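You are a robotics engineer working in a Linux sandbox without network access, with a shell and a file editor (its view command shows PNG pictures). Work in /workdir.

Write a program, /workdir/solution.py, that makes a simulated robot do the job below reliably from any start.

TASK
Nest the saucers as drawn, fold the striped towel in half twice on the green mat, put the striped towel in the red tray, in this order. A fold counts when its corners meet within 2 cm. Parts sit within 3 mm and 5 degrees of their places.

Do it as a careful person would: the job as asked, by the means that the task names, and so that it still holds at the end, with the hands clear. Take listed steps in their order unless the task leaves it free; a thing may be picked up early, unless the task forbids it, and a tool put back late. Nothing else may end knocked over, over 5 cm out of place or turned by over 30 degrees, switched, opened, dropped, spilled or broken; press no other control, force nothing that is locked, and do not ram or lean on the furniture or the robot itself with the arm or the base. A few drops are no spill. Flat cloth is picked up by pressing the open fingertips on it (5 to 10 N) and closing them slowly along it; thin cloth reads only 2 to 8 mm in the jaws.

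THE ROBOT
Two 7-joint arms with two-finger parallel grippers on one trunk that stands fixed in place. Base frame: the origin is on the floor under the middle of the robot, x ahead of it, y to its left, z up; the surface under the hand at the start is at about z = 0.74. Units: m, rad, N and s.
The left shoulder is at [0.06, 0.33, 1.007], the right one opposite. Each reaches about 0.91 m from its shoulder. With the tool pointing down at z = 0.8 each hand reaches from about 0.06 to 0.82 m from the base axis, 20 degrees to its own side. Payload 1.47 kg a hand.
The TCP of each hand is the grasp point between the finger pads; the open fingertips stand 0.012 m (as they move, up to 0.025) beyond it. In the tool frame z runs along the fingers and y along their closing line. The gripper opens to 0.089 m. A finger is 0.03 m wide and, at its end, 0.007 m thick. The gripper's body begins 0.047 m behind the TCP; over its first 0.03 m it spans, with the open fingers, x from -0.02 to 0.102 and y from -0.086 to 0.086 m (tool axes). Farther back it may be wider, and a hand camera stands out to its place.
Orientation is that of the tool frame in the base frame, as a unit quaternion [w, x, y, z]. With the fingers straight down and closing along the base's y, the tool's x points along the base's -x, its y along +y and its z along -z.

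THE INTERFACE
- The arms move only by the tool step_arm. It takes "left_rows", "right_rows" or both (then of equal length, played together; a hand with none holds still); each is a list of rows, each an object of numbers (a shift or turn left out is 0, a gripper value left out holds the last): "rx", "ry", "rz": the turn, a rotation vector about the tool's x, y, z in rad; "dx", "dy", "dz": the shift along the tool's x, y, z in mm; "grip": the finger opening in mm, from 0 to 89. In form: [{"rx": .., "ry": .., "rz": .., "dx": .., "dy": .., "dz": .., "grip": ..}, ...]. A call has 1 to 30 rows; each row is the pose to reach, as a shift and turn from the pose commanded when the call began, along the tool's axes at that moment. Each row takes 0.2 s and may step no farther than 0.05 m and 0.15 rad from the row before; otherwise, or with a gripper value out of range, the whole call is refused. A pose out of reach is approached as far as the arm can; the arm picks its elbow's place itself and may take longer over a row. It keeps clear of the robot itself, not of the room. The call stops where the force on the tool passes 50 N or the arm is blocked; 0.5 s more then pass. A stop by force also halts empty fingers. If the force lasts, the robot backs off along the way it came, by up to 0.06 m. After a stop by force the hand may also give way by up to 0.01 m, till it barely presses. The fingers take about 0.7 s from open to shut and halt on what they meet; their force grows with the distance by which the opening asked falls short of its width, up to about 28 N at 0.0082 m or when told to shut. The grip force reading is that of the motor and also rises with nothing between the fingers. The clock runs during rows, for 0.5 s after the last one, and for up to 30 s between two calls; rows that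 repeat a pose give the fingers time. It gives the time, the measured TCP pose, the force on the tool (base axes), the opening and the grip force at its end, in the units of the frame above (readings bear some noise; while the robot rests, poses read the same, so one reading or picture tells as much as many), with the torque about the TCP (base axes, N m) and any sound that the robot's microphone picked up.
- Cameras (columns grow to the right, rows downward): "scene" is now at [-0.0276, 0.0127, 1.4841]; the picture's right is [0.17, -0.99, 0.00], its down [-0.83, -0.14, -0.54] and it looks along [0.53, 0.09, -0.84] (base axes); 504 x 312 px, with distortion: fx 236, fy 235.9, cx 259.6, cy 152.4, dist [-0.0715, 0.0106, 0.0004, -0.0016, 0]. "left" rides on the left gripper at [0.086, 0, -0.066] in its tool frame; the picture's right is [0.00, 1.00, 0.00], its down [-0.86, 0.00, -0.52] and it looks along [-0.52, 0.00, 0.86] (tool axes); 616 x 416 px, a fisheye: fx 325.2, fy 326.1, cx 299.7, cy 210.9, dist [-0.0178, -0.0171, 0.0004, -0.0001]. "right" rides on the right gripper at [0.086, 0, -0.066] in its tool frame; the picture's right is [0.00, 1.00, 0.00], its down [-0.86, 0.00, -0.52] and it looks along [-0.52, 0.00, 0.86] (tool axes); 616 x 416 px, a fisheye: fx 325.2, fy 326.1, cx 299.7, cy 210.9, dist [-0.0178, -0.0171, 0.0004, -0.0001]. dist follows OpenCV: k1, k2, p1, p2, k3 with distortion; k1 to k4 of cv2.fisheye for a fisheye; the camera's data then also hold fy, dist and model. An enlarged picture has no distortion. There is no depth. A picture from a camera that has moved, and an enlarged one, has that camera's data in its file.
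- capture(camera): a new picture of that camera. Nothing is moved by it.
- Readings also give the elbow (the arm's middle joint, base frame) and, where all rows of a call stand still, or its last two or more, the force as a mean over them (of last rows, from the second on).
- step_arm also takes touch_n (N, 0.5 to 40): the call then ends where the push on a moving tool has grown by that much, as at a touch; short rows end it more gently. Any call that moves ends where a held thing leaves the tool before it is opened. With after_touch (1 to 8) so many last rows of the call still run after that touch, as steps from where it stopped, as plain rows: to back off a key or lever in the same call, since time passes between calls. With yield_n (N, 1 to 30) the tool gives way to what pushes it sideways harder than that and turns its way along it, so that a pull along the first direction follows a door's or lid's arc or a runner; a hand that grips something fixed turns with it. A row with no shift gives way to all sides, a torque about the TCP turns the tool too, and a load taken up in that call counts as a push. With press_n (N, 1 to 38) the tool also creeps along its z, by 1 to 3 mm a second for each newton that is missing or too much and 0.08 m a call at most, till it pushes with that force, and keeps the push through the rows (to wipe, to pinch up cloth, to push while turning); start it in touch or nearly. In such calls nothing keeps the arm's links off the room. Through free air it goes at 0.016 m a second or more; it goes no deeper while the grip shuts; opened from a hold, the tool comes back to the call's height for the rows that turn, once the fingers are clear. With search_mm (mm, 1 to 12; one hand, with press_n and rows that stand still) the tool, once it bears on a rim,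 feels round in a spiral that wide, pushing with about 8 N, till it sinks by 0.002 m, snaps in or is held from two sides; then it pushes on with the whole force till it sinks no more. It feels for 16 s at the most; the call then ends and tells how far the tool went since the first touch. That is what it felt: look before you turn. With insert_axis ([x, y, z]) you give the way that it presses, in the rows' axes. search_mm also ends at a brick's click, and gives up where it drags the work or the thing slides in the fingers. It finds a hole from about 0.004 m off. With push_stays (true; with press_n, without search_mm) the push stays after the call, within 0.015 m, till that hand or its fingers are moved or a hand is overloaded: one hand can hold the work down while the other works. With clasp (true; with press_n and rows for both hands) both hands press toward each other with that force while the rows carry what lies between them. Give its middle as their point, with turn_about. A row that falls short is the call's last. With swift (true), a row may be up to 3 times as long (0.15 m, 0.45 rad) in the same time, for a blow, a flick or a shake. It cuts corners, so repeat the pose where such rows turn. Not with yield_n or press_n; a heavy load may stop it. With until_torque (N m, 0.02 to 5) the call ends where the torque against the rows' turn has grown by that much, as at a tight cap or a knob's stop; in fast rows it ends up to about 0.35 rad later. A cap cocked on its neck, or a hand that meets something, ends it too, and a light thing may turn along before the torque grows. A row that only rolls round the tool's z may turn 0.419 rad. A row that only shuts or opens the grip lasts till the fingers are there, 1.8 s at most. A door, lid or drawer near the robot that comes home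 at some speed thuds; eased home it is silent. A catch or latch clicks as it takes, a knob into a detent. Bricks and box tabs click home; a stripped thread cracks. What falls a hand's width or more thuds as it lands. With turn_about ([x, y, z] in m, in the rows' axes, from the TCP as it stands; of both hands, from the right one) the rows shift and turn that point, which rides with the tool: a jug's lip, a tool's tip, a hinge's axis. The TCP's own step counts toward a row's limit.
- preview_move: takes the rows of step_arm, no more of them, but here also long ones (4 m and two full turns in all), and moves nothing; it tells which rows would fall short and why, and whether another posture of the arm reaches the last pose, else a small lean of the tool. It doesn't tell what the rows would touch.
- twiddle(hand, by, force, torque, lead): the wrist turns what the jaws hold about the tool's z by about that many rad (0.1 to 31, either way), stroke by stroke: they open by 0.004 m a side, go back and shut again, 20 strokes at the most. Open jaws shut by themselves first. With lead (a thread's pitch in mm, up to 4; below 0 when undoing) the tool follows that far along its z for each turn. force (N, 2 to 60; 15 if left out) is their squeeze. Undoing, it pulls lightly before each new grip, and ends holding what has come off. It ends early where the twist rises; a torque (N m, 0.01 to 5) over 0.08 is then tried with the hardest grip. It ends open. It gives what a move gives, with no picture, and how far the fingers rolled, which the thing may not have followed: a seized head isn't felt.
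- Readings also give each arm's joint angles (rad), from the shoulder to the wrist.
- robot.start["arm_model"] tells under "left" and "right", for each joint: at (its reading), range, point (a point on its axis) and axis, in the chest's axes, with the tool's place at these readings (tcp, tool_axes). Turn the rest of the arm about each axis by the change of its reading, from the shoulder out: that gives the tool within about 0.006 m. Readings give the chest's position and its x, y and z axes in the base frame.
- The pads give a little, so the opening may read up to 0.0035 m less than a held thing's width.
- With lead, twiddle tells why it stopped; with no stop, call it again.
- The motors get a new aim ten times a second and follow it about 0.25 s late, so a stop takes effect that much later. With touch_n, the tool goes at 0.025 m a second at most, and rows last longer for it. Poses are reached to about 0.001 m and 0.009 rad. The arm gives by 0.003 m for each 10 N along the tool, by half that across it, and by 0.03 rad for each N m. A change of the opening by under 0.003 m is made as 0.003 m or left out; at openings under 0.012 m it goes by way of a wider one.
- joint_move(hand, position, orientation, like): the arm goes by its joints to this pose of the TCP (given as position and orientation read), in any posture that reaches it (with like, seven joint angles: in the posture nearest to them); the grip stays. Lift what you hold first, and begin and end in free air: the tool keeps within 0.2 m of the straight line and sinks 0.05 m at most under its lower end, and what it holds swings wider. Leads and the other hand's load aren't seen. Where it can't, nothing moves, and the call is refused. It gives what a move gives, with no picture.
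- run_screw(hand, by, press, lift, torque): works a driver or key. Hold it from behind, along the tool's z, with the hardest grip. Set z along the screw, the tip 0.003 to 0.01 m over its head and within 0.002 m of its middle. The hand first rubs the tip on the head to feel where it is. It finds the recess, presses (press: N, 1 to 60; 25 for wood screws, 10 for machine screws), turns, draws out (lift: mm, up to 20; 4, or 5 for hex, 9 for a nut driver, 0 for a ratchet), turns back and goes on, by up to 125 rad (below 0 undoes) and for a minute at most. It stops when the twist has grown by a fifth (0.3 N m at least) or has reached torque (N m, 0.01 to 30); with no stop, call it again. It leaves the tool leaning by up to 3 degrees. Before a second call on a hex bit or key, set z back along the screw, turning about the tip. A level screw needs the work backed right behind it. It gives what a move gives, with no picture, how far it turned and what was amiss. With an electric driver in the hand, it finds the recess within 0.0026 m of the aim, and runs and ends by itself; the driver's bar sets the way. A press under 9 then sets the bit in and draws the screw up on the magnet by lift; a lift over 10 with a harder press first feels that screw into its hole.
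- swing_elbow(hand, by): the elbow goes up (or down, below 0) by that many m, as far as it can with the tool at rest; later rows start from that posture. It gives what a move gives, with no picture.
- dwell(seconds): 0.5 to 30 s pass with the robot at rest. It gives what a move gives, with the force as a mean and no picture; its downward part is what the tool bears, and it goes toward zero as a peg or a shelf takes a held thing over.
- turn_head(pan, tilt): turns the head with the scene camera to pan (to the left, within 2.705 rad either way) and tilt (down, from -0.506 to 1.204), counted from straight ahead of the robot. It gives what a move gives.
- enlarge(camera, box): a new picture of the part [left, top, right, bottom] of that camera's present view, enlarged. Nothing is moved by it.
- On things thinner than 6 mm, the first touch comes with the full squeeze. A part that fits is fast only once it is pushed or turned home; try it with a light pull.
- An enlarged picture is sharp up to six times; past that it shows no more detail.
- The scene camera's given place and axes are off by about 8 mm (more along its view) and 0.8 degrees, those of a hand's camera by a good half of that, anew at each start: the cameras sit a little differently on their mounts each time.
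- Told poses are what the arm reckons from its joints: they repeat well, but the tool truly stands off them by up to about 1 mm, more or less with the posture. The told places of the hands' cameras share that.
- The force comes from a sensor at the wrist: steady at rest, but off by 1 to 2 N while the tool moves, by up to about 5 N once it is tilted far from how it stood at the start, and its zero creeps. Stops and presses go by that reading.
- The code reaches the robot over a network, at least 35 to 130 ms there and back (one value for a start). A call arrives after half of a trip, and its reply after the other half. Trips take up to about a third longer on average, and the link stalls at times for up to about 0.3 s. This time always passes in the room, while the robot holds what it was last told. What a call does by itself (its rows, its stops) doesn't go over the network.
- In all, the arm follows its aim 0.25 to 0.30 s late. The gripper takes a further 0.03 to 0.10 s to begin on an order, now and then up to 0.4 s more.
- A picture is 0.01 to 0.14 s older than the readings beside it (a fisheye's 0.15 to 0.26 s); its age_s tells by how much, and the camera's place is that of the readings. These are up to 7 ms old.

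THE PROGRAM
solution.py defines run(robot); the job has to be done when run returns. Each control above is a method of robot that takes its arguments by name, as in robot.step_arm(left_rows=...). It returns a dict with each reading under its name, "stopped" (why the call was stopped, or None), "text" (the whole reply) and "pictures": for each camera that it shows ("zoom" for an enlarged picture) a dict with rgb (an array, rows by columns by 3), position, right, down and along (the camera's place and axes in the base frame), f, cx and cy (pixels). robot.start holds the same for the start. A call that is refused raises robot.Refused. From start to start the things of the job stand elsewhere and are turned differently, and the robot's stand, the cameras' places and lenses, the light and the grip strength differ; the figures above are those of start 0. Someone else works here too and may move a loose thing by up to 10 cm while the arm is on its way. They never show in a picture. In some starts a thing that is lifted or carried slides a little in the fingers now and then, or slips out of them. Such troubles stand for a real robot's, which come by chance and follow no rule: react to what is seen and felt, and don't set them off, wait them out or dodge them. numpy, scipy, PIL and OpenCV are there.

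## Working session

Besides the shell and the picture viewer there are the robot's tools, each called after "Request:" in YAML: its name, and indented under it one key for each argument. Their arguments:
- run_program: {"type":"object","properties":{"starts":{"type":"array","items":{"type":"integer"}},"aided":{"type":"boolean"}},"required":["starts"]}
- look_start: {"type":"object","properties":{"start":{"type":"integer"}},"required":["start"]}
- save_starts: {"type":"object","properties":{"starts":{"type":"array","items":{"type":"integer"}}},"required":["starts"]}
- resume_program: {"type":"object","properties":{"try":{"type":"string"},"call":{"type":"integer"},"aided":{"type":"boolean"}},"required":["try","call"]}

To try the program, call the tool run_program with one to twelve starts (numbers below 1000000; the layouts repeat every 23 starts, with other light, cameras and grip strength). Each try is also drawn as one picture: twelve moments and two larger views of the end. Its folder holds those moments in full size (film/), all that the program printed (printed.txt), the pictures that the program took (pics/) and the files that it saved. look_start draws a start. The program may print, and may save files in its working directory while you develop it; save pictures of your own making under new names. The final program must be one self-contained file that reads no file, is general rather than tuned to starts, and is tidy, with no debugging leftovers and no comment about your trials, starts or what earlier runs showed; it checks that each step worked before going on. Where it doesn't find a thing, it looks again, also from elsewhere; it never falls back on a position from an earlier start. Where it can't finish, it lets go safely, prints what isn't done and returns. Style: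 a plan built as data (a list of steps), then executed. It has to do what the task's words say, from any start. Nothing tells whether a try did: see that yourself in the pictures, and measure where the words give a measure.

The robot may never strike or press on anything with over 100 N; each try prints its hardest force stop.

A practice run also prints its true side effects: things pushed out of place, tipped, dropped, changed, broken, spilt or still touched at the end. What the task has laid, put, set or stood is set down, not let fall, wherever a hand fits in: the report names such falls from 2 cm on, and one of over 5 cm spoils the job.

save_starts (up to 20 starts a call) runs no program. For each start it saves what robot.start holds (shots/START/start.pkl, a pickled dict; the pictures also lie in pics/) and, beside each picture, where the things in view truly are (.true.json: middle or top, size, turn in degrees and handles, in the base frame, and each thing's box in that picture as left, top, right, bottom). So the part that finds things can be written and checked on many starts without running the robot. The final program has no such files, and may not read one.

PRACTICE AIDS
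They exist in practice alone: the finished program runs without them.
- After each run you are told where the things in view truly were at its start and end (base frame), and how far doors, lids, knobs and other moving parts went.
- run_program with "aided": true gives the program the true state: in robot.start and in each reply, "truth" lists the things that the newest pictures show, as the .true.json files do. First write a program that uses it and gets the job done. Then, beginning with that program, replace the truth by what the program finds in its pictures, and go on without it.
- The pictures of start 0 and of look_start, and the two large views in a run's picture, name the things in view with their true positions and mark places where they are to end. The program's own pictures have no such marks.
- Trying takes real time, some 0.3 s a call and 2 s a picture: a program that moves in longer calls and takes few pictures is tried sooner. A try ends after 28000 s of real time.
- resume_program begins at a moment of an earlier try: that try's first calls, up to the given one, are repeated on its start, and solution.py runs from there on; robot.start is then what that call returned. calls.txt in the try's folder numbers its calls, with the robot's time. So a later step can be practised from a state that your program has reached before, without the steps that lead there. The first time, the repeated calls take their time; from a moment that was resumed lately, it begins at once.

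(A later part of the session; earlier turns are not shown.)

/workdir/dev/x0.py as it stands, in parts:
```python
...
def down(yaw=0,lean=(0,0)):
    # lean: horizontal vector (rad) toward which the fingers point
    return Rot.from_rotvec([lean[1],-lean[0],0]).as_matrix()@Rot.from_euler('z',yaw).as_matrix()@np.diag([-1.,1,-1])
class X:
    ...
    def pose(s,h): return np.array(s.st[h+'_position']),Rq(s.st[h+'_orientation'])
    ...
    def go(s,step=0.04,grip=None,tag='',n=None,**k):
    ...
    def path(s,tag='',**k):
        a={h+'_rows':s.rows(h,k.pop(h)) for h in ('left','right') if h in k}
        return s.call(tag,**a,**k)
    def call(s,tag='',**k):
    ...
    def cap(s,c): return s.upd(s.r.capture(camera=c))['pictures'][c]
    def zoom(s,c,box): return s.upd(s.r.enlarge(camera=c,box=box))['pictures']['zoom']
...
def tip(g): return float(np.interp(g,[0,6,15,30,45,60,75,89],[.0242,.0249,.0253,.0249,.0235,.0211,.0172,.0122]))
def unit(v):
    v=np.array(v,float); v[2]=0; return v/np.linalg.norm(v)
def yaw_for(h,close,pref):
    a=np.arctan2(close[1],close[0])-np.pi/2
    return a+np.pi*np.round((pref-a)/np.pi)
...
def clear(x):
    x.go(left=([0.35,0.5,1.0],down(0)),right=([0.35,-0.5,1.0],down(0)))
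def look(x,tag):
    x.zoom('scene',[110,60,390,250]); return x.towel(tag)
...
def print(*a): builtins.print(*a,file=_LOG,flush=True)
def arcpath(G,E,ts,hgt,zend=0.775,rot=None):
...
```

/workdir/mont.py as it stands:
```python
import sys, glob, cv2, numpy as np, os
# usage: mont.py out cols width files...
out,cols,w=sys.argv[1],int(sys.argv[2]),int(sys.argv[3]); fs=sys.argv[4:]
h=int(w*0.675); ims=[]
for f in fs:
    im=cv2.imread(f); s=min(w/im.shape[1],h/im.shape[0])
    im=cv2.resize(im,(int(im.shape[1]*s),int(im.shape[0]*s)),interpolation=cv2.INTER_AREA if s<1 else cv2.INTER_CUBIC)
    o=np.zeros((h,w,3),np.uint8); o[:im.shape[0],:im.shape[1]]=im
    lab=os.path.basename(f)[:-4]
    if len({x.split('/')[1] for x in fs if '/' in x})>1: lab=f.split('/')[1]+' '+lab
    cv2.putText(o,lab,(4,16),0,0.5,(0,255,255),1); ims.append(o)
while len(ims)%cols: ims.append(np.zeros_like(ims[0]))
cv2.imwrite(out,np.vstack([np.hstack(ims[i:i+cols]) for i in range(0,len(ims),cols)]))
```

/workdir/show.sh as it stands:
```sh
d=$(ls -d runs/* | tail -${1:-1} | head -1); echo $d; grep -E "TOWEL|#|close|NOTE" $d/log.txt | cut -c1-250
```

Request:
resume_program:
  try: "005_start9"
  call: 15
  aided: true

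```text
start 9: the program ran to its end; ended at 52 s after 18 calls; force stops 0; side effects: none; picture: runs/008_start9/film.png
truly, at the start (base frame, m): blue mixing saucer middle [0.3, -0.492, 0.755], turned 109.0 degrees; green mixing saucer middle [0.508, -0.407, 0.755], turned -90.0 degrees; yellow mixing saucer middle [0.422, -0.375, 0.755], turned -93.0 degrees; orange mixing saucer middle [0.5, -0.564, 0.753], turned -112.0 degrees; red mixing saucer middle [0.419, -0.503, 0.755], turned -90.0 degrees; saucer lid middle [0.329, -0.388, 0.76], turned 105.0 degrees; striped towel middle [0.38, 0.195, 0.739], its own corners [[0.461, 0.433, 0.708], [0.231, 0.356, 0.677], [0.301, -0.047, 0.742], [0.586, 0.045, 0.744]], 99% lying open; green mat top [0.475, -0.1, 0.74], turned -90.0 degrees; linen tray top [0.675, 0.275, 0.744], turned -90.0 degrees; saucer board middle [0.475, -0.455, 0.743], turned -90.0 degrees; saucer stand middle [0.605, -0.407, 0.753], turned -90.0 degrees
truly, at the end (base frame, m): blue mixing saucer middle [0.3, -0.491, 0.755], turned 109.0 degrees; green mixing saucer middle [0.508, -0.406, 0.755], turned -90.0 degrees; yellow mixing saucer middle [0.423, -0.374, 0.755], turned -93.0 degrees; orange mixing saucer middle [0.5, -0.564, 0.753], turned -112.0 degrees; red mixing saucer middle [0.419, -0.503, 0.755], turned -90.0 degrees; saucer lid middle [0.328, -0.398, 0.76], turned 110.0 degrees; striped towel middle [0.499, -0.083, 0.744], its own corners [[0.559, 0.13, 0.741], [0.543, 0.099, 0.744], [0.334, -0.218, 0.742], [0.611, -0.29, 0.744]], 61% lying open; green mat top [0.475, -0.1, 0.74], turned -90.0 degrees; linen tray top [0.675, 0.275, 0.744], turned -90.0 degrees; saucer board middle [0.476, -0.454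, 0.743], turned -90.0 degrees; saucer stand middle [0.605, -0.407, 0.753], turned -90.0 degrees
```

```bash
cd /workdir; sh show.sh; python3 mont.py v_a.png 4 420 $(for d in $(ls -d runs/* | tail -3); do ls $d/pics/*.png | tail -8 | sed -n '2p;4p;6p;8p'; done)
```

```text
runs/008_start9
TOWEL dragged {'centre': [0.45, -0.124, 0.741], 'top_z': 0.751, 'own_corners': [[0.567, 0.113, 0.741], [0.272, 0.065, 0.741], [0.341, -0.352, 0.742], [0.626, -0.305, 0.743]], 'lies_open': 1.0}
38.5 close left [0.2859, 0.0535, 0.7663] F [0.2, -0.3, 8.0] op 0.0024 27.2 
38.5 close right [0.3499, -0.3397, 0.7655] F [-2.1, 1.7, 8.9] op 0.0 22.1 
TOWEL mid {'centre': [0.463, -0.096, 0.753], 'top_z': 0.842, 'own_corners': [[0.555, 0.129, 0.741], [0.412, 0.081, 0.827], [0.317, -0.28, 0.742], [0.613, -0.291, 0.744]], 'lies_open': 0.78}
TOWEL end {'centre': [0.499, -0.083, 0.745], 'top_z': 0.768, 'own_corners': [[0.559, 0.13, 0.741], [0.548, 0.098, 0.745], [0.334, -0.218, 0.742], [0.611, -0.29, 0.744]], 'lies_open': 0.61}
TOWEL fold1 {'centre': [0.499, -0.083, 0.744], 'top_z': 0.767, 'own_corners': [[0.559, 0.13, 0.741], [0.543, 0.099, 0.744], [0.334, -0.218, 0.742], [0.611, -0.29, 0.744]], 'lies_open': 0.61}
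```

View /workdir/v_a.png

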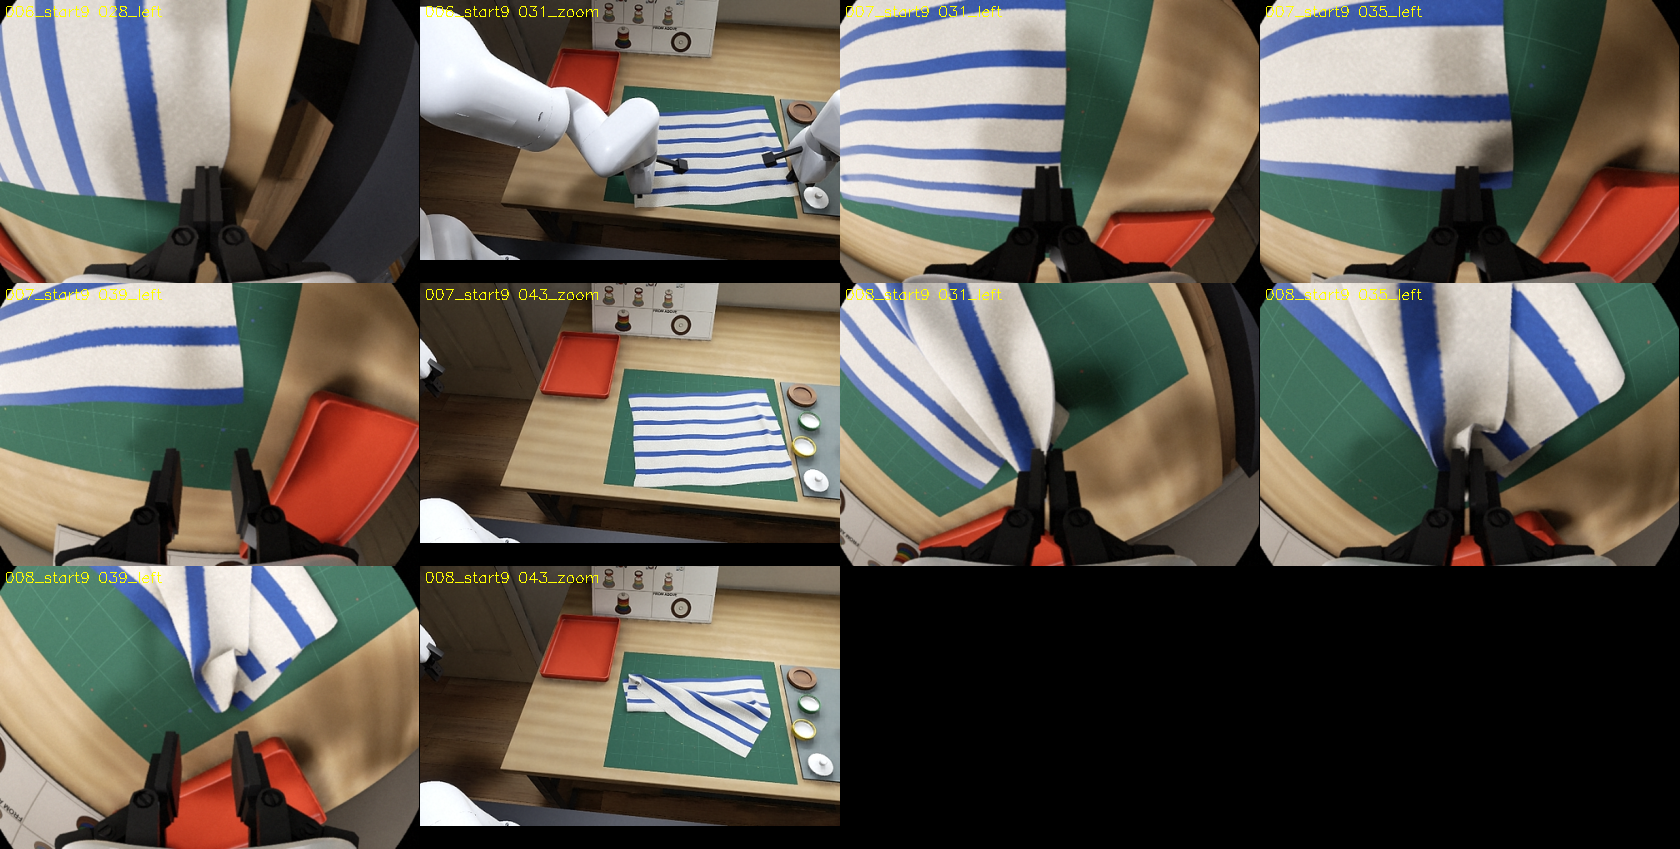

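```bash
cd /workdir; cat >> dev/x0.py <<'E'
def pinch2(x,G,g=56,zc=0.742,force=7,n=7,fix=None):
    # fix: dict hand -> horizontal unit vector toward the finger that stays put
    x.go(**{h:([p[0],p[1],0.82],R) for h,(p,R) in G.items()},grip=g)
    x.go(**{h:([p[0],p[1],zc+tip(g)+0.003],R) for h,(p,R) in G.items()},step=0.015)
    x.call('press',**{h+'_rows':[{}]*5 for h in G},press_n=force)
    a={}
    for h,(p,R) in G.items():
        d=R.T@fix[h] if fix else np.zeros(3)
        rows=[{'grip':float(k),'dx':float(d[0]*(g-k)/2),'dy':float(d[1]*(g-k)/2)} for k in np.linspace(g,0,n+1)[1:]]
        a[h+'_rows']=rows+[rows[-1]]*3
    x.call('close',**a,press_n=force)
def gaps(c):
    return np.round((c[1]-c[0])*1000),np.round((c[2]-c[3])*1000)
E
cat > dev/e4.py <<'E'
def run(robot):
    x=X(robot)
    c=look(x,'dragged')
    FL,NL,NR,FR=c
    u=unit(FL+NL-FR-NR); e=np.array([u[1],-u[0],0]); side=0.03
    G={'left':(NL+0.027*e-side*u,down(yaw_for('left',e,np.pi/2))),'right':(NR+0.027*e+side*u,down(yaw_for('right',e,-np.pi/2)))}
    pinch2(x,G,n=14,fix={'left':e,'right':e})
    G={h:(x.pose(h)[0],G[h][1]) for h in G}
    x.cap('left');look(x,'pinched')
    E={'left':FL-BACK*e-side*u,'right':FR-BACK*e+side*u}
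    x.path('arc',**arcpath(G,E,np.linspace(0,1,25)[1:],0.065,zend=ZEND,rot=u*LEAN))
    x.cap('left');look(x,'end')
    x.call('open',left_rows=[{'grip':85}]*2,right_rows=[{'grip':85}]*2)
    x.cap('left');look(x,'open')
    x.go(**{h:(x.pose(h)[0]+[0.0,0,0.07],None) for h in G},step=0.02)
    x.cap('left')
    clear(x); print('NOTE',gaps(look(x,'fold1')))
E
(cat dev/x0.py; echo "BACK=0.06;ZEND=0.773;LEAN=0"; cat dev/e4.py) > solution.py
```

```text
(no output)
```

Request:
resume_program:
  try: "005_start9"
  call: 14
  aided: true

```text
start 9: the program ran to its end; ended at 52 s after 17 calls; force stops 0; side effects: none; picture: runs/009_start9/film.png
truly, at the start (base frame, m): blue mixing saucer middle [0.3, -0.492, 0.755], turned 109.0 degrees; green mixing saucer middle [0.508, -0.407, 0.755], turned -90.0 degrees; yellow mixing saucer middle [0.422, -0.375, 0.755], turned -93.0 degrees; orange mixing saucer middle [0.5, -0.564, 0.753], turned -112.0 degrees; red mixing saucer middle [0.419, -0.503, 0.755], turned -90.0 degrees; saucer lid middle [0.329, -0.388, 0.76], turned 105.0 degrees; striped towel middle [0.38, 0.195, 0.739], its own corners [[0.461, 0.433, 0.708], [0.231, 0.356, 0.677], [0.301, -0.047, 0.742], [0.586, 0.045, 0.744]], 99% lying open; green mat top [0.475, -0.1, 0.74], turned -90.0 degrees; linen tray top [0.675, 0.275, 0.744], turned -90.0 degrees; saucer board middle [0.475, -0.455, 0.743], turned -90.0 degrees; saucer stand middle [0.605, -0.407, 0.753], turned -90.0 degrees
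truly, at the end (base frame, m): blue mixing saucer middle [0.3, -0.492, 0.755], turned 109.0 degrees; green mixing saucer middle [0.508, -0.407, 0.755], turned -90.0 degrees; yellow mixing saucer middle [0.422, -0.375, 0.755], turned -93.0 degrees; orange mixing saucer middle [0.5, -0.564, 0.753], turned -112.0 degrees; red mixing saucer middle [0.419, -0.503, 0.755], turned -90.0 degrees; saucer lid middle [0.329, -0.388, 0.76], turned 105.0 degrees; striped towel middle [0.518, -0.113, 0.743], its own corners [[0.567, 0.114, 0.741], [0.493, 0.099, 0.748], [0.567, -0.31, 0.747], [0.63, -0.305, 0.744]], 53% lying open; green mat top [0.475, -0.1, 0.74], turned -90.0 degrees; linen tray top [0.675, 0.275, 0.744], turned -90.0 degrees; saucer board middle [0.475, -0.455, 0.743], turned -90.0 degrees; saucer stand middle [0.605, -0.407, 0.753], turned -90.0 degrees
```

```bash
cd /workdir; sh show.sh; python3 mont.py v_a.png 4 440 $(for d in $(ls -d runs/* | tail -1); do ls $d/pics/*.png | tail -8; done)
```

```text
runs/009_start9
TOWEL dragged {'centre': [0.45, -0.124, 0.741], 'top_z': 0.751, 'own_corners': [[0.567, 0.113, 0.741], [0.272, 0.065, 0.741], [0.341, -0.352, 0.742], [0.626, -0.305, 0.743]], 'lies_open': 1.0}
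38.2 close left [0.3299, 0.0415, 0.7667] F [-3.2, -0.7, 8.4] op 0.0113 25.9 
38.2 close right [0.3915, -0.3131, 0.7661] F [-1.9, -0.8, 4.8] op 0.0031 3.8 
TOWEL pinched {'centre': [0.456, -0.124, 0.743], 'top_z': 0.764, 'own_corners': [[0.567, 0.113, 0.741], [0.321, 0.067, 0.741], [0.396, -0.339, 0.743], [0.629, -0.305, 0.744]], 'lies_open': 0.89}
TOWEL end {'centre': [0.517, -0.113, 0.744], 'top_z': 0.768, 'own_corners': [[0.567, 0.114, 0.741], [0.501, 0.101, 0.745], [0.565, -0.311, 0.749], [0.63, -0.305, 0.744]], 'lies_open': 0.52}
TOWEL open {'centre': [0.518, -0.113, 0.743], 'top_z': 0.756, 'own_corners': [[0.567, 0.114, 0.741], [0.493, 0.099, 0.748], [0.567, -0.31, 0.746], [0.63, -0.305, 0.744]], 'lies_open': 0.53}
TOWEL fold1 {'centre': [0.518, -0.113, 0.743], 'top_z': 0.756, 'own_corners': [[0.567, 0.114, 0.741], [0.493, 0.099, 0.748], [0.567, -0.31, 0.747], [0.63, -0.305, 0.744]], 'lies_open': 0.53}
NOTE (array([-74., -15.,   7.]), array([-63.,  -5.,   3.]))
```

View /workdir/v_a.png

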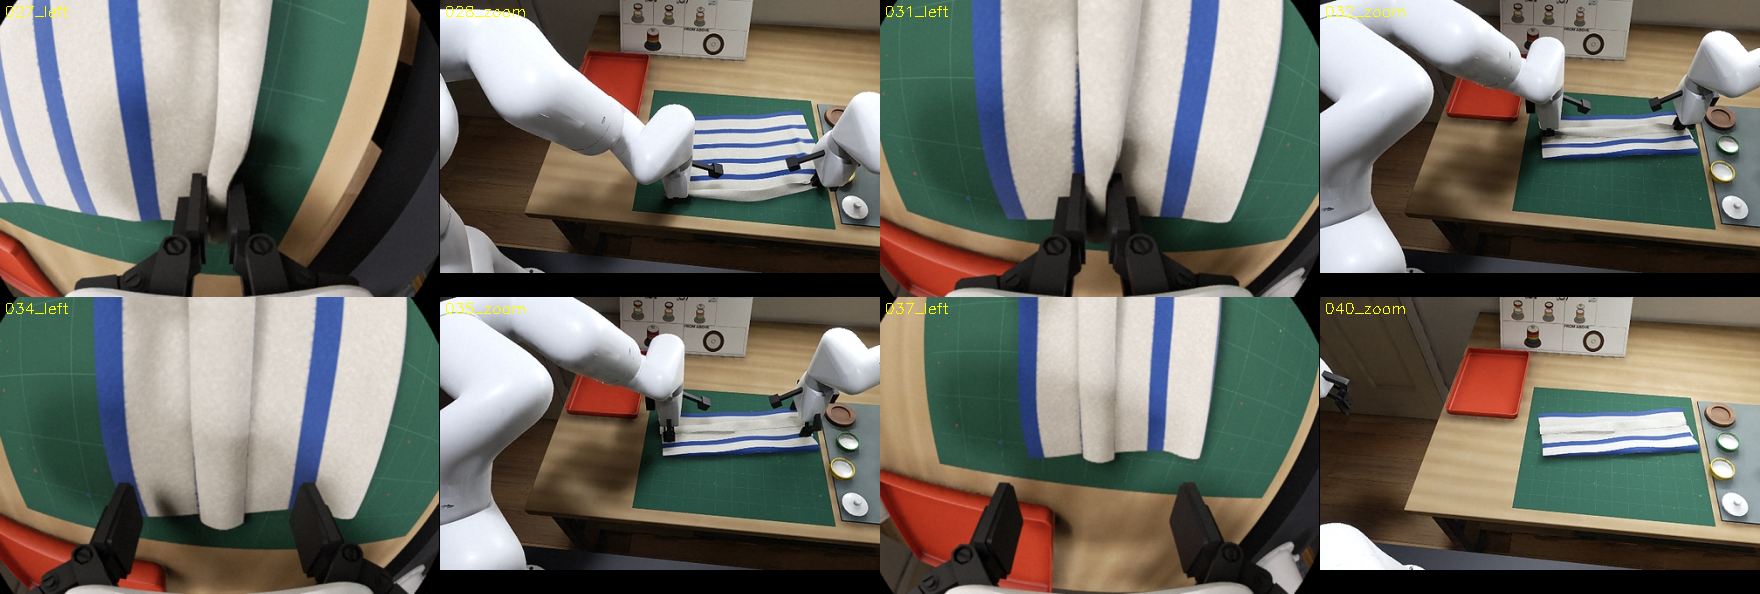

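```bash
cd /workdir; tail -3 runs/009_start9/calls.txt; cat > dev/e5.py <<'E'
def run(robot):
    x=X(robot)
    c=look(x,'s')
    FL=c[0]
    R=down(-np.pi/2*1.0+2*np.pi*0,(0,-0.75))
    x.go(left=([0.45,0.25,0.95],down(np.pi/2)))
    x.go(left=([0.45,0.25,0.95],down(np.pi)))
    x.go(left=([0.5,0.2,0.90],down(1.5*np.pi-0.3,(0,-0.3))))
    x.go(left=([FL[0]-0.06,FL[1]+0.05,0.785],down(1.5*np.pi,(0,-0.7))))
    x.cap('left')
    x.zoom('left',[130,80,470,310])
E
cat dev/x0.py dev/e5.py > solution.py
```

```text
29 47.6 s capture
30 51.5 s step_arm
31 51.6 s enlarge
```

Request:
resume_program:
  try: "009_start9"
  call: 31
  aided: true

```text
start 9: the program ran to its end; ended at 64 s after 7 calls; force stops 0; side effects: none; picture: runs/010_start9/film.png
truly, at the start (base frame, m): blue mixing saucer middle [0.3, -0.492, 0.755], turned 109.0 degrees; green mixing saucer middle [0.508, -0.407, 0.755], turned -90.0 degrees; yellow mixing saucer middle [0.422, -0.375, 0.755], turned -93.0 degrees; orange mixing saucer middle [0.5, -0.564, 0.753], turned -112.0 degrees; red mixing saucer middle [0.419, -0.503, 0.755], turned -90.0 degrees; saucer lid middle [0.329, -0.388, 0.76], turned 105.0 degrees; striped towel middle [0.38, 0.195, 0.739], its own corners [[0.461, 0.433, 0.708], [0.231, 0.356, 0.677], [0.301, -0.047, 0.742], [0.586, 0.045, 0.744]], 99% lying open; green mat top [0.475, -0.1, 0.74], turned -90.0 degrees; linen tray top [0.675, 0.275, 0.744], turned -90.0 degrees; saucer board middle [0.475, -0.455, 0.743], turned -90.0 degrees; saucer stand middle [0.605, -0.407, 0.753], turned -90.0 degrees
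truly, at the end (base frame, m): blue mixing saucer middle [0.3, -0.492, 0.755], turned 109.0 degrees; green mixing saucer middle [0.508, -0.407, 0.755], turned -90.0 degrees; yellow mixing saucer middle [0.422, -0.375, 0.755], turned -93.0 degrees; orange mixing saucer middle [0.5, -0.564, 0.753], turned -112.0 degrees; red mixing saucer middle [0.419, -0.503, 0.755], turned -90.0 degrees; saucer lid middle [0.329, -0.388, 0.76], turned 105.0 degrees; striped towel middle [0.518, -0.113, 0.743], its own corners [[0.567, 0.114, 0.741], [0.493, 0.099, 0.748], [0.567, -0.31, 0.747], [0.63, -0.305, 0.744]], 53% lying open; green mat top [0.475, -0.1, 0.74], turned -90.0 degrees; linen tray top [0.675, 0.275, 0.744], turned -90.0 degrees; red tray middle [0.675, 0.275, 0.752], turned -90.0 degrees; saucer board middle [0.475, -0.455, 0.743], turned -90.0 degrees; saucer stand middle [0.605, -0.407, 0.753], turned -90.0 degrees; saucer leaflet middle [0.929, 0.065, 0.873], turned -90.0 degrees
```

```bash
cd /workdir; sh show.sh; python3 mont.py v_a.png 2 800 $(for d in $(ls -d runs/* | tail -1); do ls $d/pics/*.png | tail -2; done)
```

```text
runs/010_start9
TOWEL s {'centre': [0.518, -0.113, 0.743], 'top_z': 0.756, 'own_corners': [[0.567, 0.114, 0.741], [0.493, 0.099, 0.748], [0.567, -0.31, 0.747], [0.63, -0.305, 0.744]], 'lies_open': 0.53}
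```

View /workdir/v_a.png

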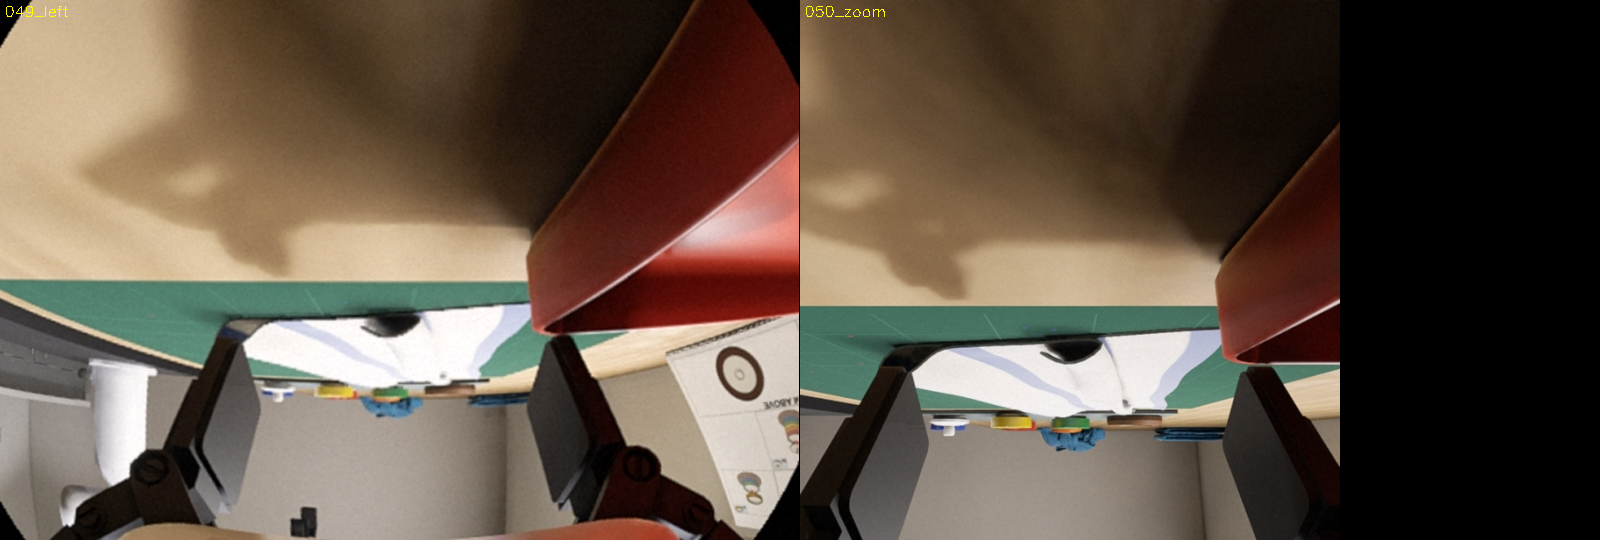

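```bash
cd /workdir; cat >> dev/x0.py <<'E'
def midfold(x,G,d,half,shift=0.0,tag='',zl=0.772,lean=0.0):
    # G pinched; lift, then lay down moving along d
    P={h:x.pose(h)[0] for h in G}
    H=half-0.022
    def at(s,z,a=0): return {h:(np.r_[(P[h]+d*s)[:2],z],Rot.from_rotvec(np.cross([0,0,1],d)*a).as_matrix()@G[h][1]) for h in G}
    x.go(**at(0,0.765+H+0.02),step=0.012,tag='lift'); look(x,tag+' lifted')
    s0=shift-half/2
    x.go(**at(s0-0.02,0.765+H+0.02),step=0.012,tag='over')
    pts=[at(s0-0.02+(H+0.02)*t,0.765+(H+0.02)*(1-t)+(zl-0.765)*t,lean*t) for t in np.linspace(0,1,21)[1:]]
    x.path('lay',**{h:[p[h] for p in pts] for h in G}); look(x,tag+' laid')
    for h in G: x.cap(h)
    x.call('open',**{h+'_rows':[{'grip':25}]*2 for h in G})
    x.go(**{h:(x.pose(h)[0]+[0.0,0,0.07],None) for h in G},step=0.02)
    for h in G: x.cap(h)
E
cat > dev/e6.py <<'E'
def run(robot):
    x=X(robot)
    c=look(x,'dragged')
    FL,NL,NR,FR=c
    u=unit(FL+NL-FR-NR); e=np.array([u[1],-u[0],0]); side=0.04
    G={'left':((NL+FL)/2-side*u,down(yaw_for('left',e,np.pi/2))),'right':((NR+FR)/2+side*u,down(yaw_for('right',e,-np.pi/2)))}
    pinch2(x,G,g=50,n=8)
    midfold(x,G,-e,0.15,tag='f1')
    clear(x); c=look(x,'fold1'); print('NOTE',gaps(c))
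    FL,NL,NR,FR=c
    u=unit(FL+NL-FR-NR); e=np.array([u[1],-u[0],0])
    m=c.mean(0)-0.06*e
    G={'left':(m,down(yaw_for('left',u,0)))}
    pinch2(x,G,g=60,n=8,zc=0.746)
    midfold(x,G,u,0.21,tag='f2',zl=0.778)
    clear(x); c=look(x,'fold2'); print('NOTE',np.round((c-c.mean(0))*1000).tolist())
E
cat dev/x0.py dev/e6.py > solution.py
```

```text
(no output)
```

Request:
resume_program:
  try: "005_start9"
  call: 14
  aided: true

```text
start 9: the program ran to its end; ended at 81 s after 33 calls; force stops 0; side effects: none; picture: runs/011_start9/film.png
truly, at the start (base frame, m): blue mixing saucer middle [0.3, -0.492, 0.755], turned 109.0 degrees; green mixing saucer middle [0.508, -0.407, 0.755], turned -90.0 degrees; yellow mixing saucer middle [0.422, -0.375, 0.755], turned -93.0 degrees; orange mixing saucer middle [0.5, -0.564, 0.753], turned -112.0 degrees; red mixing saucer middle [0.419, -0.503, 0.755], turned -90.0 degrees; saucer lid middle [0.329, -0.388, 0.76], turned 105.0 degrees; striped towel middle [0.38, 0.195, 0.739], its own corners [[0.461, 0.433, 0.708], [0.231, 0.356, 0.677], [0.301, -0.047, 0.742], [0.586, 0.045, 0.744]], 99% lying open; green mat top [0.475, -0.1, 0.74], turned -90.0 degrees; linen tray top [0.675, 0.275, 0.744], turned -90.0 degrees; saucer board middle [0.475, -0.455, 0.743], turned -90.0 degrees; saucer stand middle [0.605, -0.407, 0.753], turned -90.0 degrees
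truly, at the end (base frame, m): blue mixing saucer middle [0.3, -0.492, 0.755], turned 109.0 degrees; green mixing saucer middle [0.508, -0.407, 0.755], turned -90.0 degrees; yellow mixing saucer middle [0.422, -0.375, 0.755], turned -93.0 degrees; orange mixing saucer middle [0.5, -0.564, 0.753], turned -112.0 degrees; red mixing saucer middle [0.419, -0.503, 0.755], turned -90.0 degrees; saucer lid middle [0.329, -0.388, 0.76], turned 105.0 degrees; striped towel middle [0.472, -0.23, 0.764], its own corners [[0.556, -0.196, 0.742], [0.516, -0.185, 0.742], [0.509, -0.177, 0.741], [0.538, -0.216, 0.744]], 17% lying open; green mat top [0.475, -0.1, 0.74], turned -90.0 degrees; linen tray top [0.675, 0.275, 0.744], turned -90.0 degrees; saucer board middle [0.475, -0.455, 0.743], turned -90.0 degrees; saucer stand middle [0.605, -0.407, 0.753], turned -90.0 degrees
```

```bash
cd /workdir; sh show.sh; python3 mont.py v_a.png 4 440 $(for d in $(ls -d runs/* | tail -1); do ls $d/pics/*.png | tail -12; done)
```

```text
runs/011_start9
TOWEL dragged {'centre': [0.45, -0.124, 0.741], 'top_z': 0.751, 'own_corners': [[0.567, 0.113, 0.741], [0.272, 0.065, 0.741], [0.341, -0.352, 0.742], [0.626, -0.305, 0.743]], 'lies_open': 1.0}
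36.0 close left [0.4274, 0.0489, 0.7665] F [0.8, -0.3, 6.7] op 0.0024 28.0 
36.0 close right [0.4779, -0.289, 0.7655] F [-1.7, -0.6, 7.0] op 0.0019 28.0 
TOWEL f1 lifted {'centre': [0.453, -0.123, 0.819], 'top_z': 0.9, 'own_corners': [[0.44, 0.094, 0.753], [0.408, 0.083, 0.749], [0.48, -0.33, 0.753], [0.499, -0.321, 0.751]], 'lies_open': 0.11}
TOWEL f1 laid {'centre': [0.462, -0.121, 0.743], 'top_z': 0.763, 'own_corners': [[0.498, 0.105, 0.743], [0.492, 0.099, 0.741], [0.56, -0.317, 0.741], [0.563, -0.312, 0.746]], 'lies_open': 0.51}
TOWEL fold1 {'centre': [0.462, -0.122, 0.742], 'top_z': 0.755, 'own_corners': [[0.499, 0.105, 0.743], [0.492, 0.099, 0.741], [0.56, -0.317, 0.741], [0.563, -0.312, 0.746]], 'lies_open': 0.52}
NOTE (array([-7., -6., -2.]), array([-3., -5., -5.]))
64.5 close left [0.4707, -0.1163, 0.7676] F [0.9, 0.3, 7.4] op 0.0077 18.3 
TOWEL f2 lifted {'centre': [0.456, -0.118, 0.851], 'top_z': 0.961, 'own_corners': [[0.545, -0.09, 0.766], [0.502, -0.089, 0.744], [0.508, -0.152, 0.741], [0.521, -0.14, 0.753]], 'lies_open': 0.08}
    # left hand out of reach, approached as far as the arm can: row 9 (row 9: the arm is stretched; short by 0.006 m and 0.0 rad)
    # left hand out of reach, approached as far as the arm can: row 1 (row 1: the arm is stretched; short by 0.017 m and 0.0 rad)
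TOWEL f2 laid {'centre': [0.471, -0.212, 0.851], 'top_z': 0.961, 'own_corners': [[0.559, -0.19, 0.766], [0.515, -0.181, 0.745], [0.51, -0.177, 0.741], [0.537, -0.226, 0.753]], 'lies_open': 0.07}
    # left hand out of reach, approached as far as the arm can: row 1 (row 1: the arm is stretched; short by 0.015 m and 0.0 rad)
TOWEL fold2 {'centre': [0.472, -0.23, 0.764], 'top_z': 0.828, 'own_corners': [[0.556, -0.196, 0.742], [0.516, -0.185, 0.742], [0.509, -0.177, 0.741], [0.538, -0.216, 0.744]], 'lies_open': 0.17}
NOTE [[26.0, -3.0, -0.0], [-14.0, 9.0, -0.0], [-21.0, 17.0, -1.0], [8.0, -22.0, 2.0]]
```

View /workdir/v_a.png

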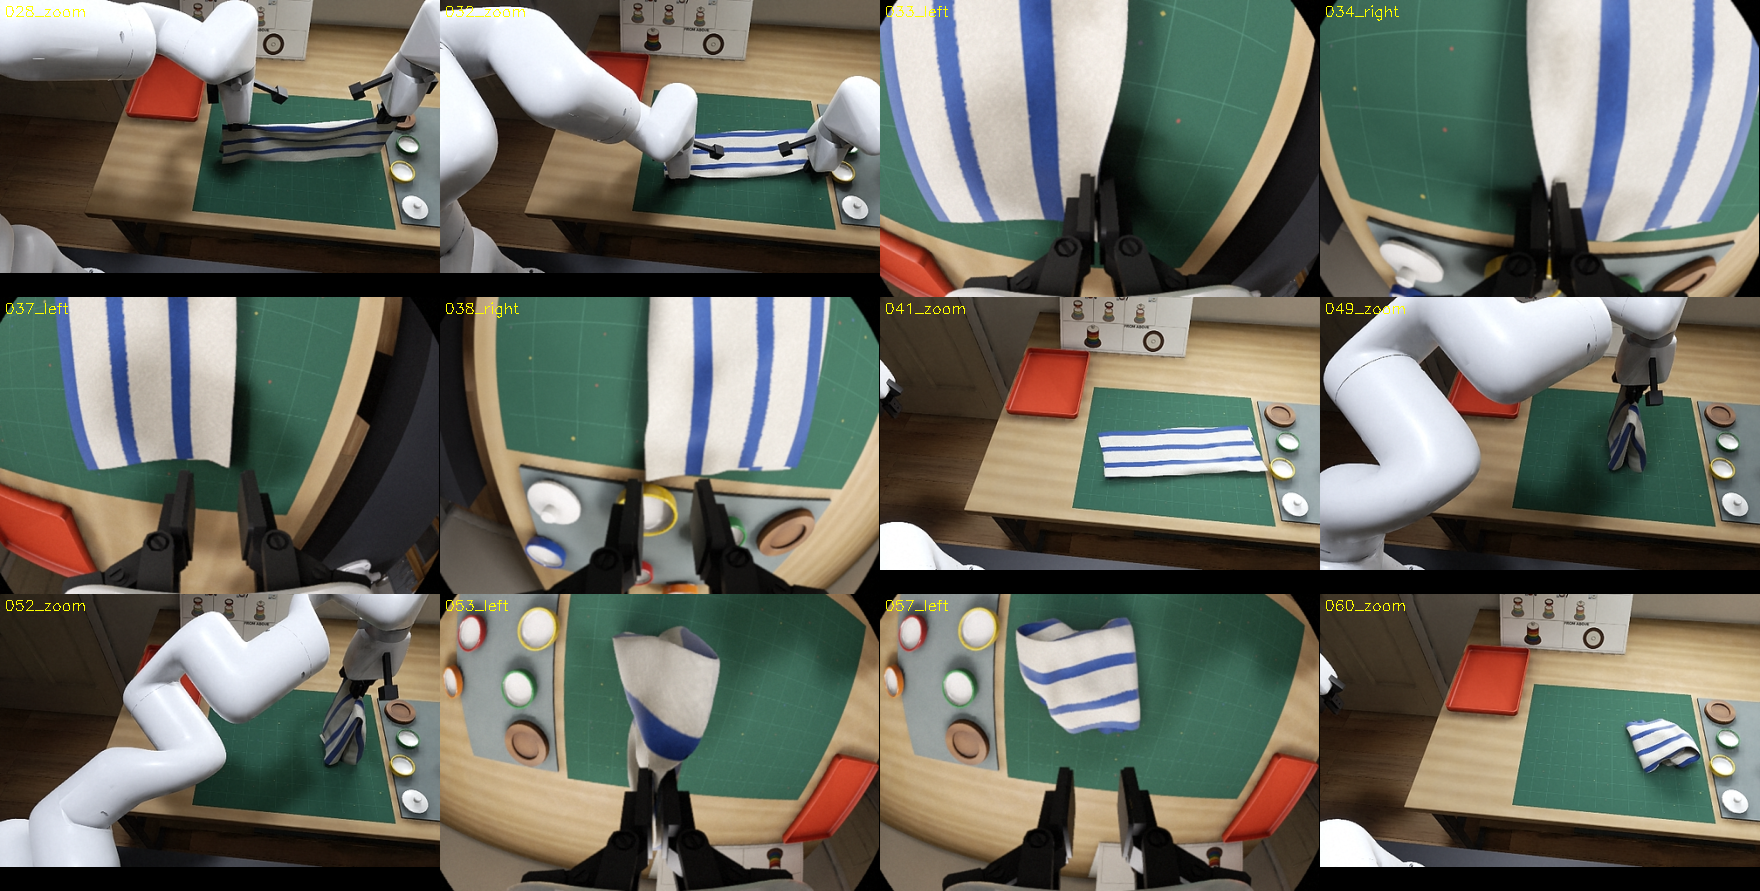

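```bash
cd /workdir; grep -n enlarge runs/011_start9/calls.txt; cat > dev/e7.py <<'E'
def spread(c):
    d=np.linalg.norm(c[:,None]-c[None],axis=2)
    print('NOTE',np.round((c-c.mean(0))*1000).tolist(),'max',round(d.max()*1000))
def run(robot):
    x=X(robot)
    c=look(x,'f1')
    FL,NL,NR,FR=c
    u=unit(FL+NL-FR-NR); e=np.array([u[1],-u[0],0])
    m=c.mean(0)-0.072*e
    G={'right':(m,down(yaw_for('right',u,0)))}
    pinch2(x,G,g=60,n=8,zc=0.746)
    midfold(x,G,u,0.21,tag='f2',zl=0.778,shift=0.03)
    P=x.pose('right')[0]
    clear(x); c=look(x,'fold2'); spread(c)
    m=P-0.02*u
    G={'left':(m,down(yaw_for('left',u,0)))}
    pinch2(x,G,g=66,n=8,zc=0.75)
    x.cap('left')
    T=np.array(x.T['linen tray']['top'])
    x.go(left=([m[0],m[1]-0.03,0.99],None),step=0.015); spread(look(x,'up'))
    x.go(left=([T[0],T[1]-0.115,0.99],down(0)),step=0.02); spread(look(x,'over'))
    x.path('lay',left=[([T[0],T[1]-0.115+0.195*t,0.97-0.185*t],down(0)) for t in np.linspace(0,1,21)[1:]])
    x.call('open',left_rows=[{'grip':35}]*2)
    x.go(left=(x.pose('left')[0]+[0,0,0.07],None),step=0.02); x.cap('left')
    clear(x); spread(look(x,'tray'))
E
cat dev/x0.py dev/e7.py > solution.py
```

```text
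3:3 4.3 s enlarge
14:14 25.7 s enlarge
15:15 25.8 s enlarge
21:21 39.4 s enlarge
24:24 46.8 s enlarge
32:32 53.8 s enlarge
38:38 68.9 s enlarge
41:41 72.5 s enlarge
47:47 80.7 s enlarge
```

Request:
resume_program:
  try: "011_start9"
  call: 32
  aided: true

```text
start 9: the program ran to its end; ended at 117 s after 31 calls; force stops 0; side effects: none; picture: runs/012_start9/film.png
truly, at the start (base frame, m): blue mixing saucer middle [0.3, -0.492, 0.755], turned 109.0 degrees; green mixing saucer middle [0.508, -0.407, 0.755], turned -90.0 degrees; yellow mixing saucer middle [0.422, -0.375, 0.755], turned -93.0 degrees; orange mixing saucer middle [0.5, -0.564, 0.753], turned -112.0 degrees; red mixing saucer middle [0.419, -0.503, 0.755], turned -90.0 degrees; saucer lid middle [0.329, -0.388, 0.76], turned 105.0 degrees; striped towel middle [0.38, 0.195, 0.739], its own corners [[0.461, 0.433, 0.708], [0.231, 0.356, 0.677], [0.301, -0.047, 0.742], [0.586, 0.045, 0.744]], 99% lying open; green mat top [0.475, -0.1, 0.74], turned -90.0 degrees; linen tray top [0.675, 0.275, 0.744], turned -90.0 degrees; saucer board middle [0.475, -0.455, 0.743], turned -90.0 degrees; saucer stand middle [0.605, -0.407, 0.753], turned -90.0 degrees
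truly, at the end (base frame, m): blue mixing saucer middle [0.3, -0.492, 0.755], turned 109.0 degrees; green mixing saucer middle [0.508, -0.407, 0.755], turned -90.0 degrees; yellow mixing saucer middle [0.422, -0.375, 0.755], turned -93.0 degrees; orange mixing saucer middle [0.5, -0.564, 0.753], turned -112.0 degrees; red mixing saucer middle [0.419, -0.503, 0.755], turned -90.0 degrees; saucer lid middle [0.329, -0.388, 0.76], turned 105.0 degrees; striped towel middle [0.667, 0.311, 0.755], its own corners [[0.764, 0.239, 0.745], [0.709, 0.21, 0.745], [0.723, 0.208, 0.745], [0.724, 0.21, 0.75]], 25% lying open; green mat top [0.475, -0.1, 0.74], turned -90.0 degrees; linen tray top [0.675, 0.28, 0.744], turned -90.0 degrees; saucer board middle [0.475, -0.455, 0.743], turned -90.0 degrees; saucer stand middle [0.605, -0.407, 0.753], turned -90.0 degrees
```

```bash
cd /workdir; sh show.sh; python3 mont.py v_a.png 4 440 $(for d in $(ls -d runs/* | tail -1); do ls $d/pics/*.png | tail -10; done)
```

```text
runs/012_start9
TOWEL f1 {'centre': [0.462, -0.122, 0.742], 'top_z': 0.755, 'own_corners': [[0.499, 0.105, 0.743], [0.492, 0.099, 0.741], [0.56, -0.317, 0.741], [0.563, -0.312, 0.746]], 'lies_open': 0.52}
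64.9 close right [0.4588, -0.116, 0.7667] F [0.5, -0.8, 7.7] op 0.0101 27.0 
TOWEL f2 lifted {'centre': [0.456, -0.12, 0.857], 'top_z': 0.964, 'own_corners': [[0.542, -0.124, 0.77], [0.488, -0.092, 0.741], [0.493, -0.111, 0.741], [0.488, -0.13, 0.748]], 'lies_open': 0.07}
TOWEL f2 laid {'centre': [0.448, -0.086, 0.748], 'top_z': 0.783, 'own_corners': [[0.558, -0.145, 0.741], [0.498, -0.194, 0.741], [0.508, -0.195, 0.742], [0.509, -0.195, 0.747]], 'lies_open': 0.28}
TOWEL fold2 {'centre': [0.447, -0.085, 0.746], 'top_z': 0.766, 'own_corners': [[0.558, -0.145, 0.741], [0.498, -0.194, 0.741], [0.508, -0.195, 0.742], [0.509, -0.196, 0.747]], 'lies_open': 0.31}
NOTE [[40.0, 38.0, -2.0], [-20.0, -12.0, -2.0], [-10.0, -13.0, -1.0], [-9.0, -14.0, 4.0]] max 77
98.6 close left [0.4469, -0.0257, 0.7691] F [0.4, 0.0, 6.2] op 0.0084 8.5 
TOWEL up {'centre': [0.438, -0.059, 0.912], 'top_z': 0.994, 'own_corners': [[0.532, -0.039, 0.832], [0.48, -0.045, 0.807], [0.485, -0.05, 0.807], [0.489, -0.06, 0.815]], 'lies_open': 0.08}
NOTE [[36.0, 10.0, 17.0], [-16.0, 4.0, -8.0], [-11.0, -2.0, -8.0], [-7.0, -11.0, -0.0]] max 58
TOWEL over {'centre': [0.667, 0.155, 0.915], 'top_z': 0.997, 'own_corners': [[0.763, 0.154, 0.835], [0.71, 0.155, 0.81], [0.716, 0.149, 0.81], [0.717, 0.141, 0.818]], 'lies_open': 0.09}
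NOTE [[36.0, 4.0, 17.0], [-17.0, 5.0, -8.0], [-11.0, -1.0, -8.0], [-10.0, -9.0, -0.0]] max 59
TOWEL tray {'centre': [0.667, 0.311, 0.755], 'top_z': 0.792, 'own_corners': [[0.764, 0.239, 0.745], [0.709, 0.21, 0.745], [0.723, 0.208, 0.745], [0.724, 0.21, 0.75]], 'lies_open': 0.25}
NOTE [[34.0, 22.0, -1.0], [-21.0, -7.0, -1.0], [-7.0, -9.0, -1.0], [-6.0, -7.0, 4.0]] max 62
```

View /workdir/v_a.png

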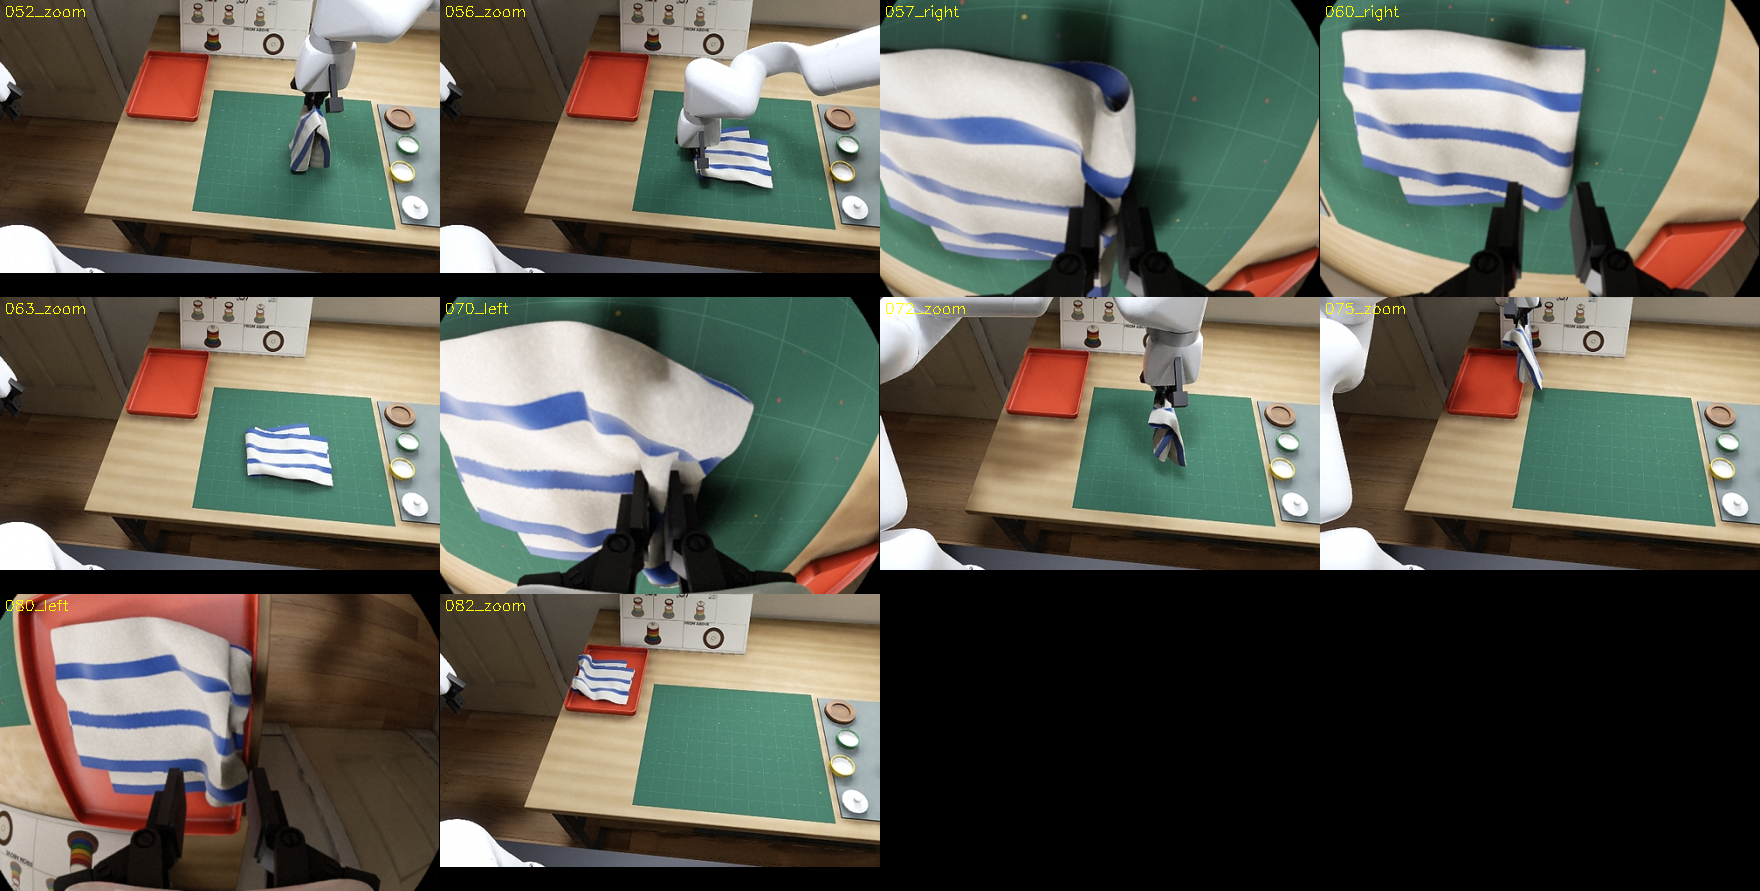

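```bash
cd /workdir; cat >> dev/x0.py <<'E'
def spread(c):
    d=np.linalg.norm(c[:,None]-c[None],axis=2)
    print('NOTE',np.round((c-c.mean(0))*1000).tolist(),'max',round(d.max()*1000))
E
cat > dev/e8.py <<'E'
def run(robot):
    x=X(robot)
    c=look(x,'dragged')
    FL,NL,NR,FR=c
    u=unit(FL+NL-FR-NR); e=np.array([u[1],-u[0],0]); side=0.035
    G={'left':((NL+NR)/2+side*e,down(yaw_for('left',u,0))),'right':((FL+FR)/2-side*e,down(yaw_for('right',u,0)))}
    pinch2(x,G,g=50,n=8)
    midfold(x,G,u,0.21,tag='f1',shift=0.03)
    P=(x.pose('left')[0]+x.pose('right')[0])/2
    clear(x); c=look(x,'fold1'); print('NOTE',np.round(1000*(c[0]-c[3])),np.round(1000*(c[1]-c[2])))
    FL,NL,NR,FR=c
    e=unit(FL+FR-NL-NR); u=np.array([-e[1],e[0],0])
    m=c.mean(0)
    x.go(left=([0.4,0.3,0.95],down(np.pi-0.1)),right=([0.4,-0.4,0.95],down(-np.pi+0.1)))
    G={'left':(m+0.175*u,down(yaw_for('left',e,1.5*np.pi))),'right':(m+0.03*u,down(yaw_for('right',e,-1.5*np.pi)))}
    x.go(**{h:(p+[0,0.03 if h=='left' else -0.03,0.15],R) for h,(p,R) in G.items()})
    pinch2(x,G,g=60,n=8,zc=0.746)
    midfold(x,G,-e,0.15,tag='f2',zl=0.778)
    x.go(left=([0.4,0.4,0.95],down(np.pi-0.1)),right=([0.4,-0.4,0.95],down(-np.pi+0.1)))
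    c=look(x,'fold2'); spread(c)
E
cat dev/x0.py dev/e8.py > solution.py
```

```text
(no output)
```

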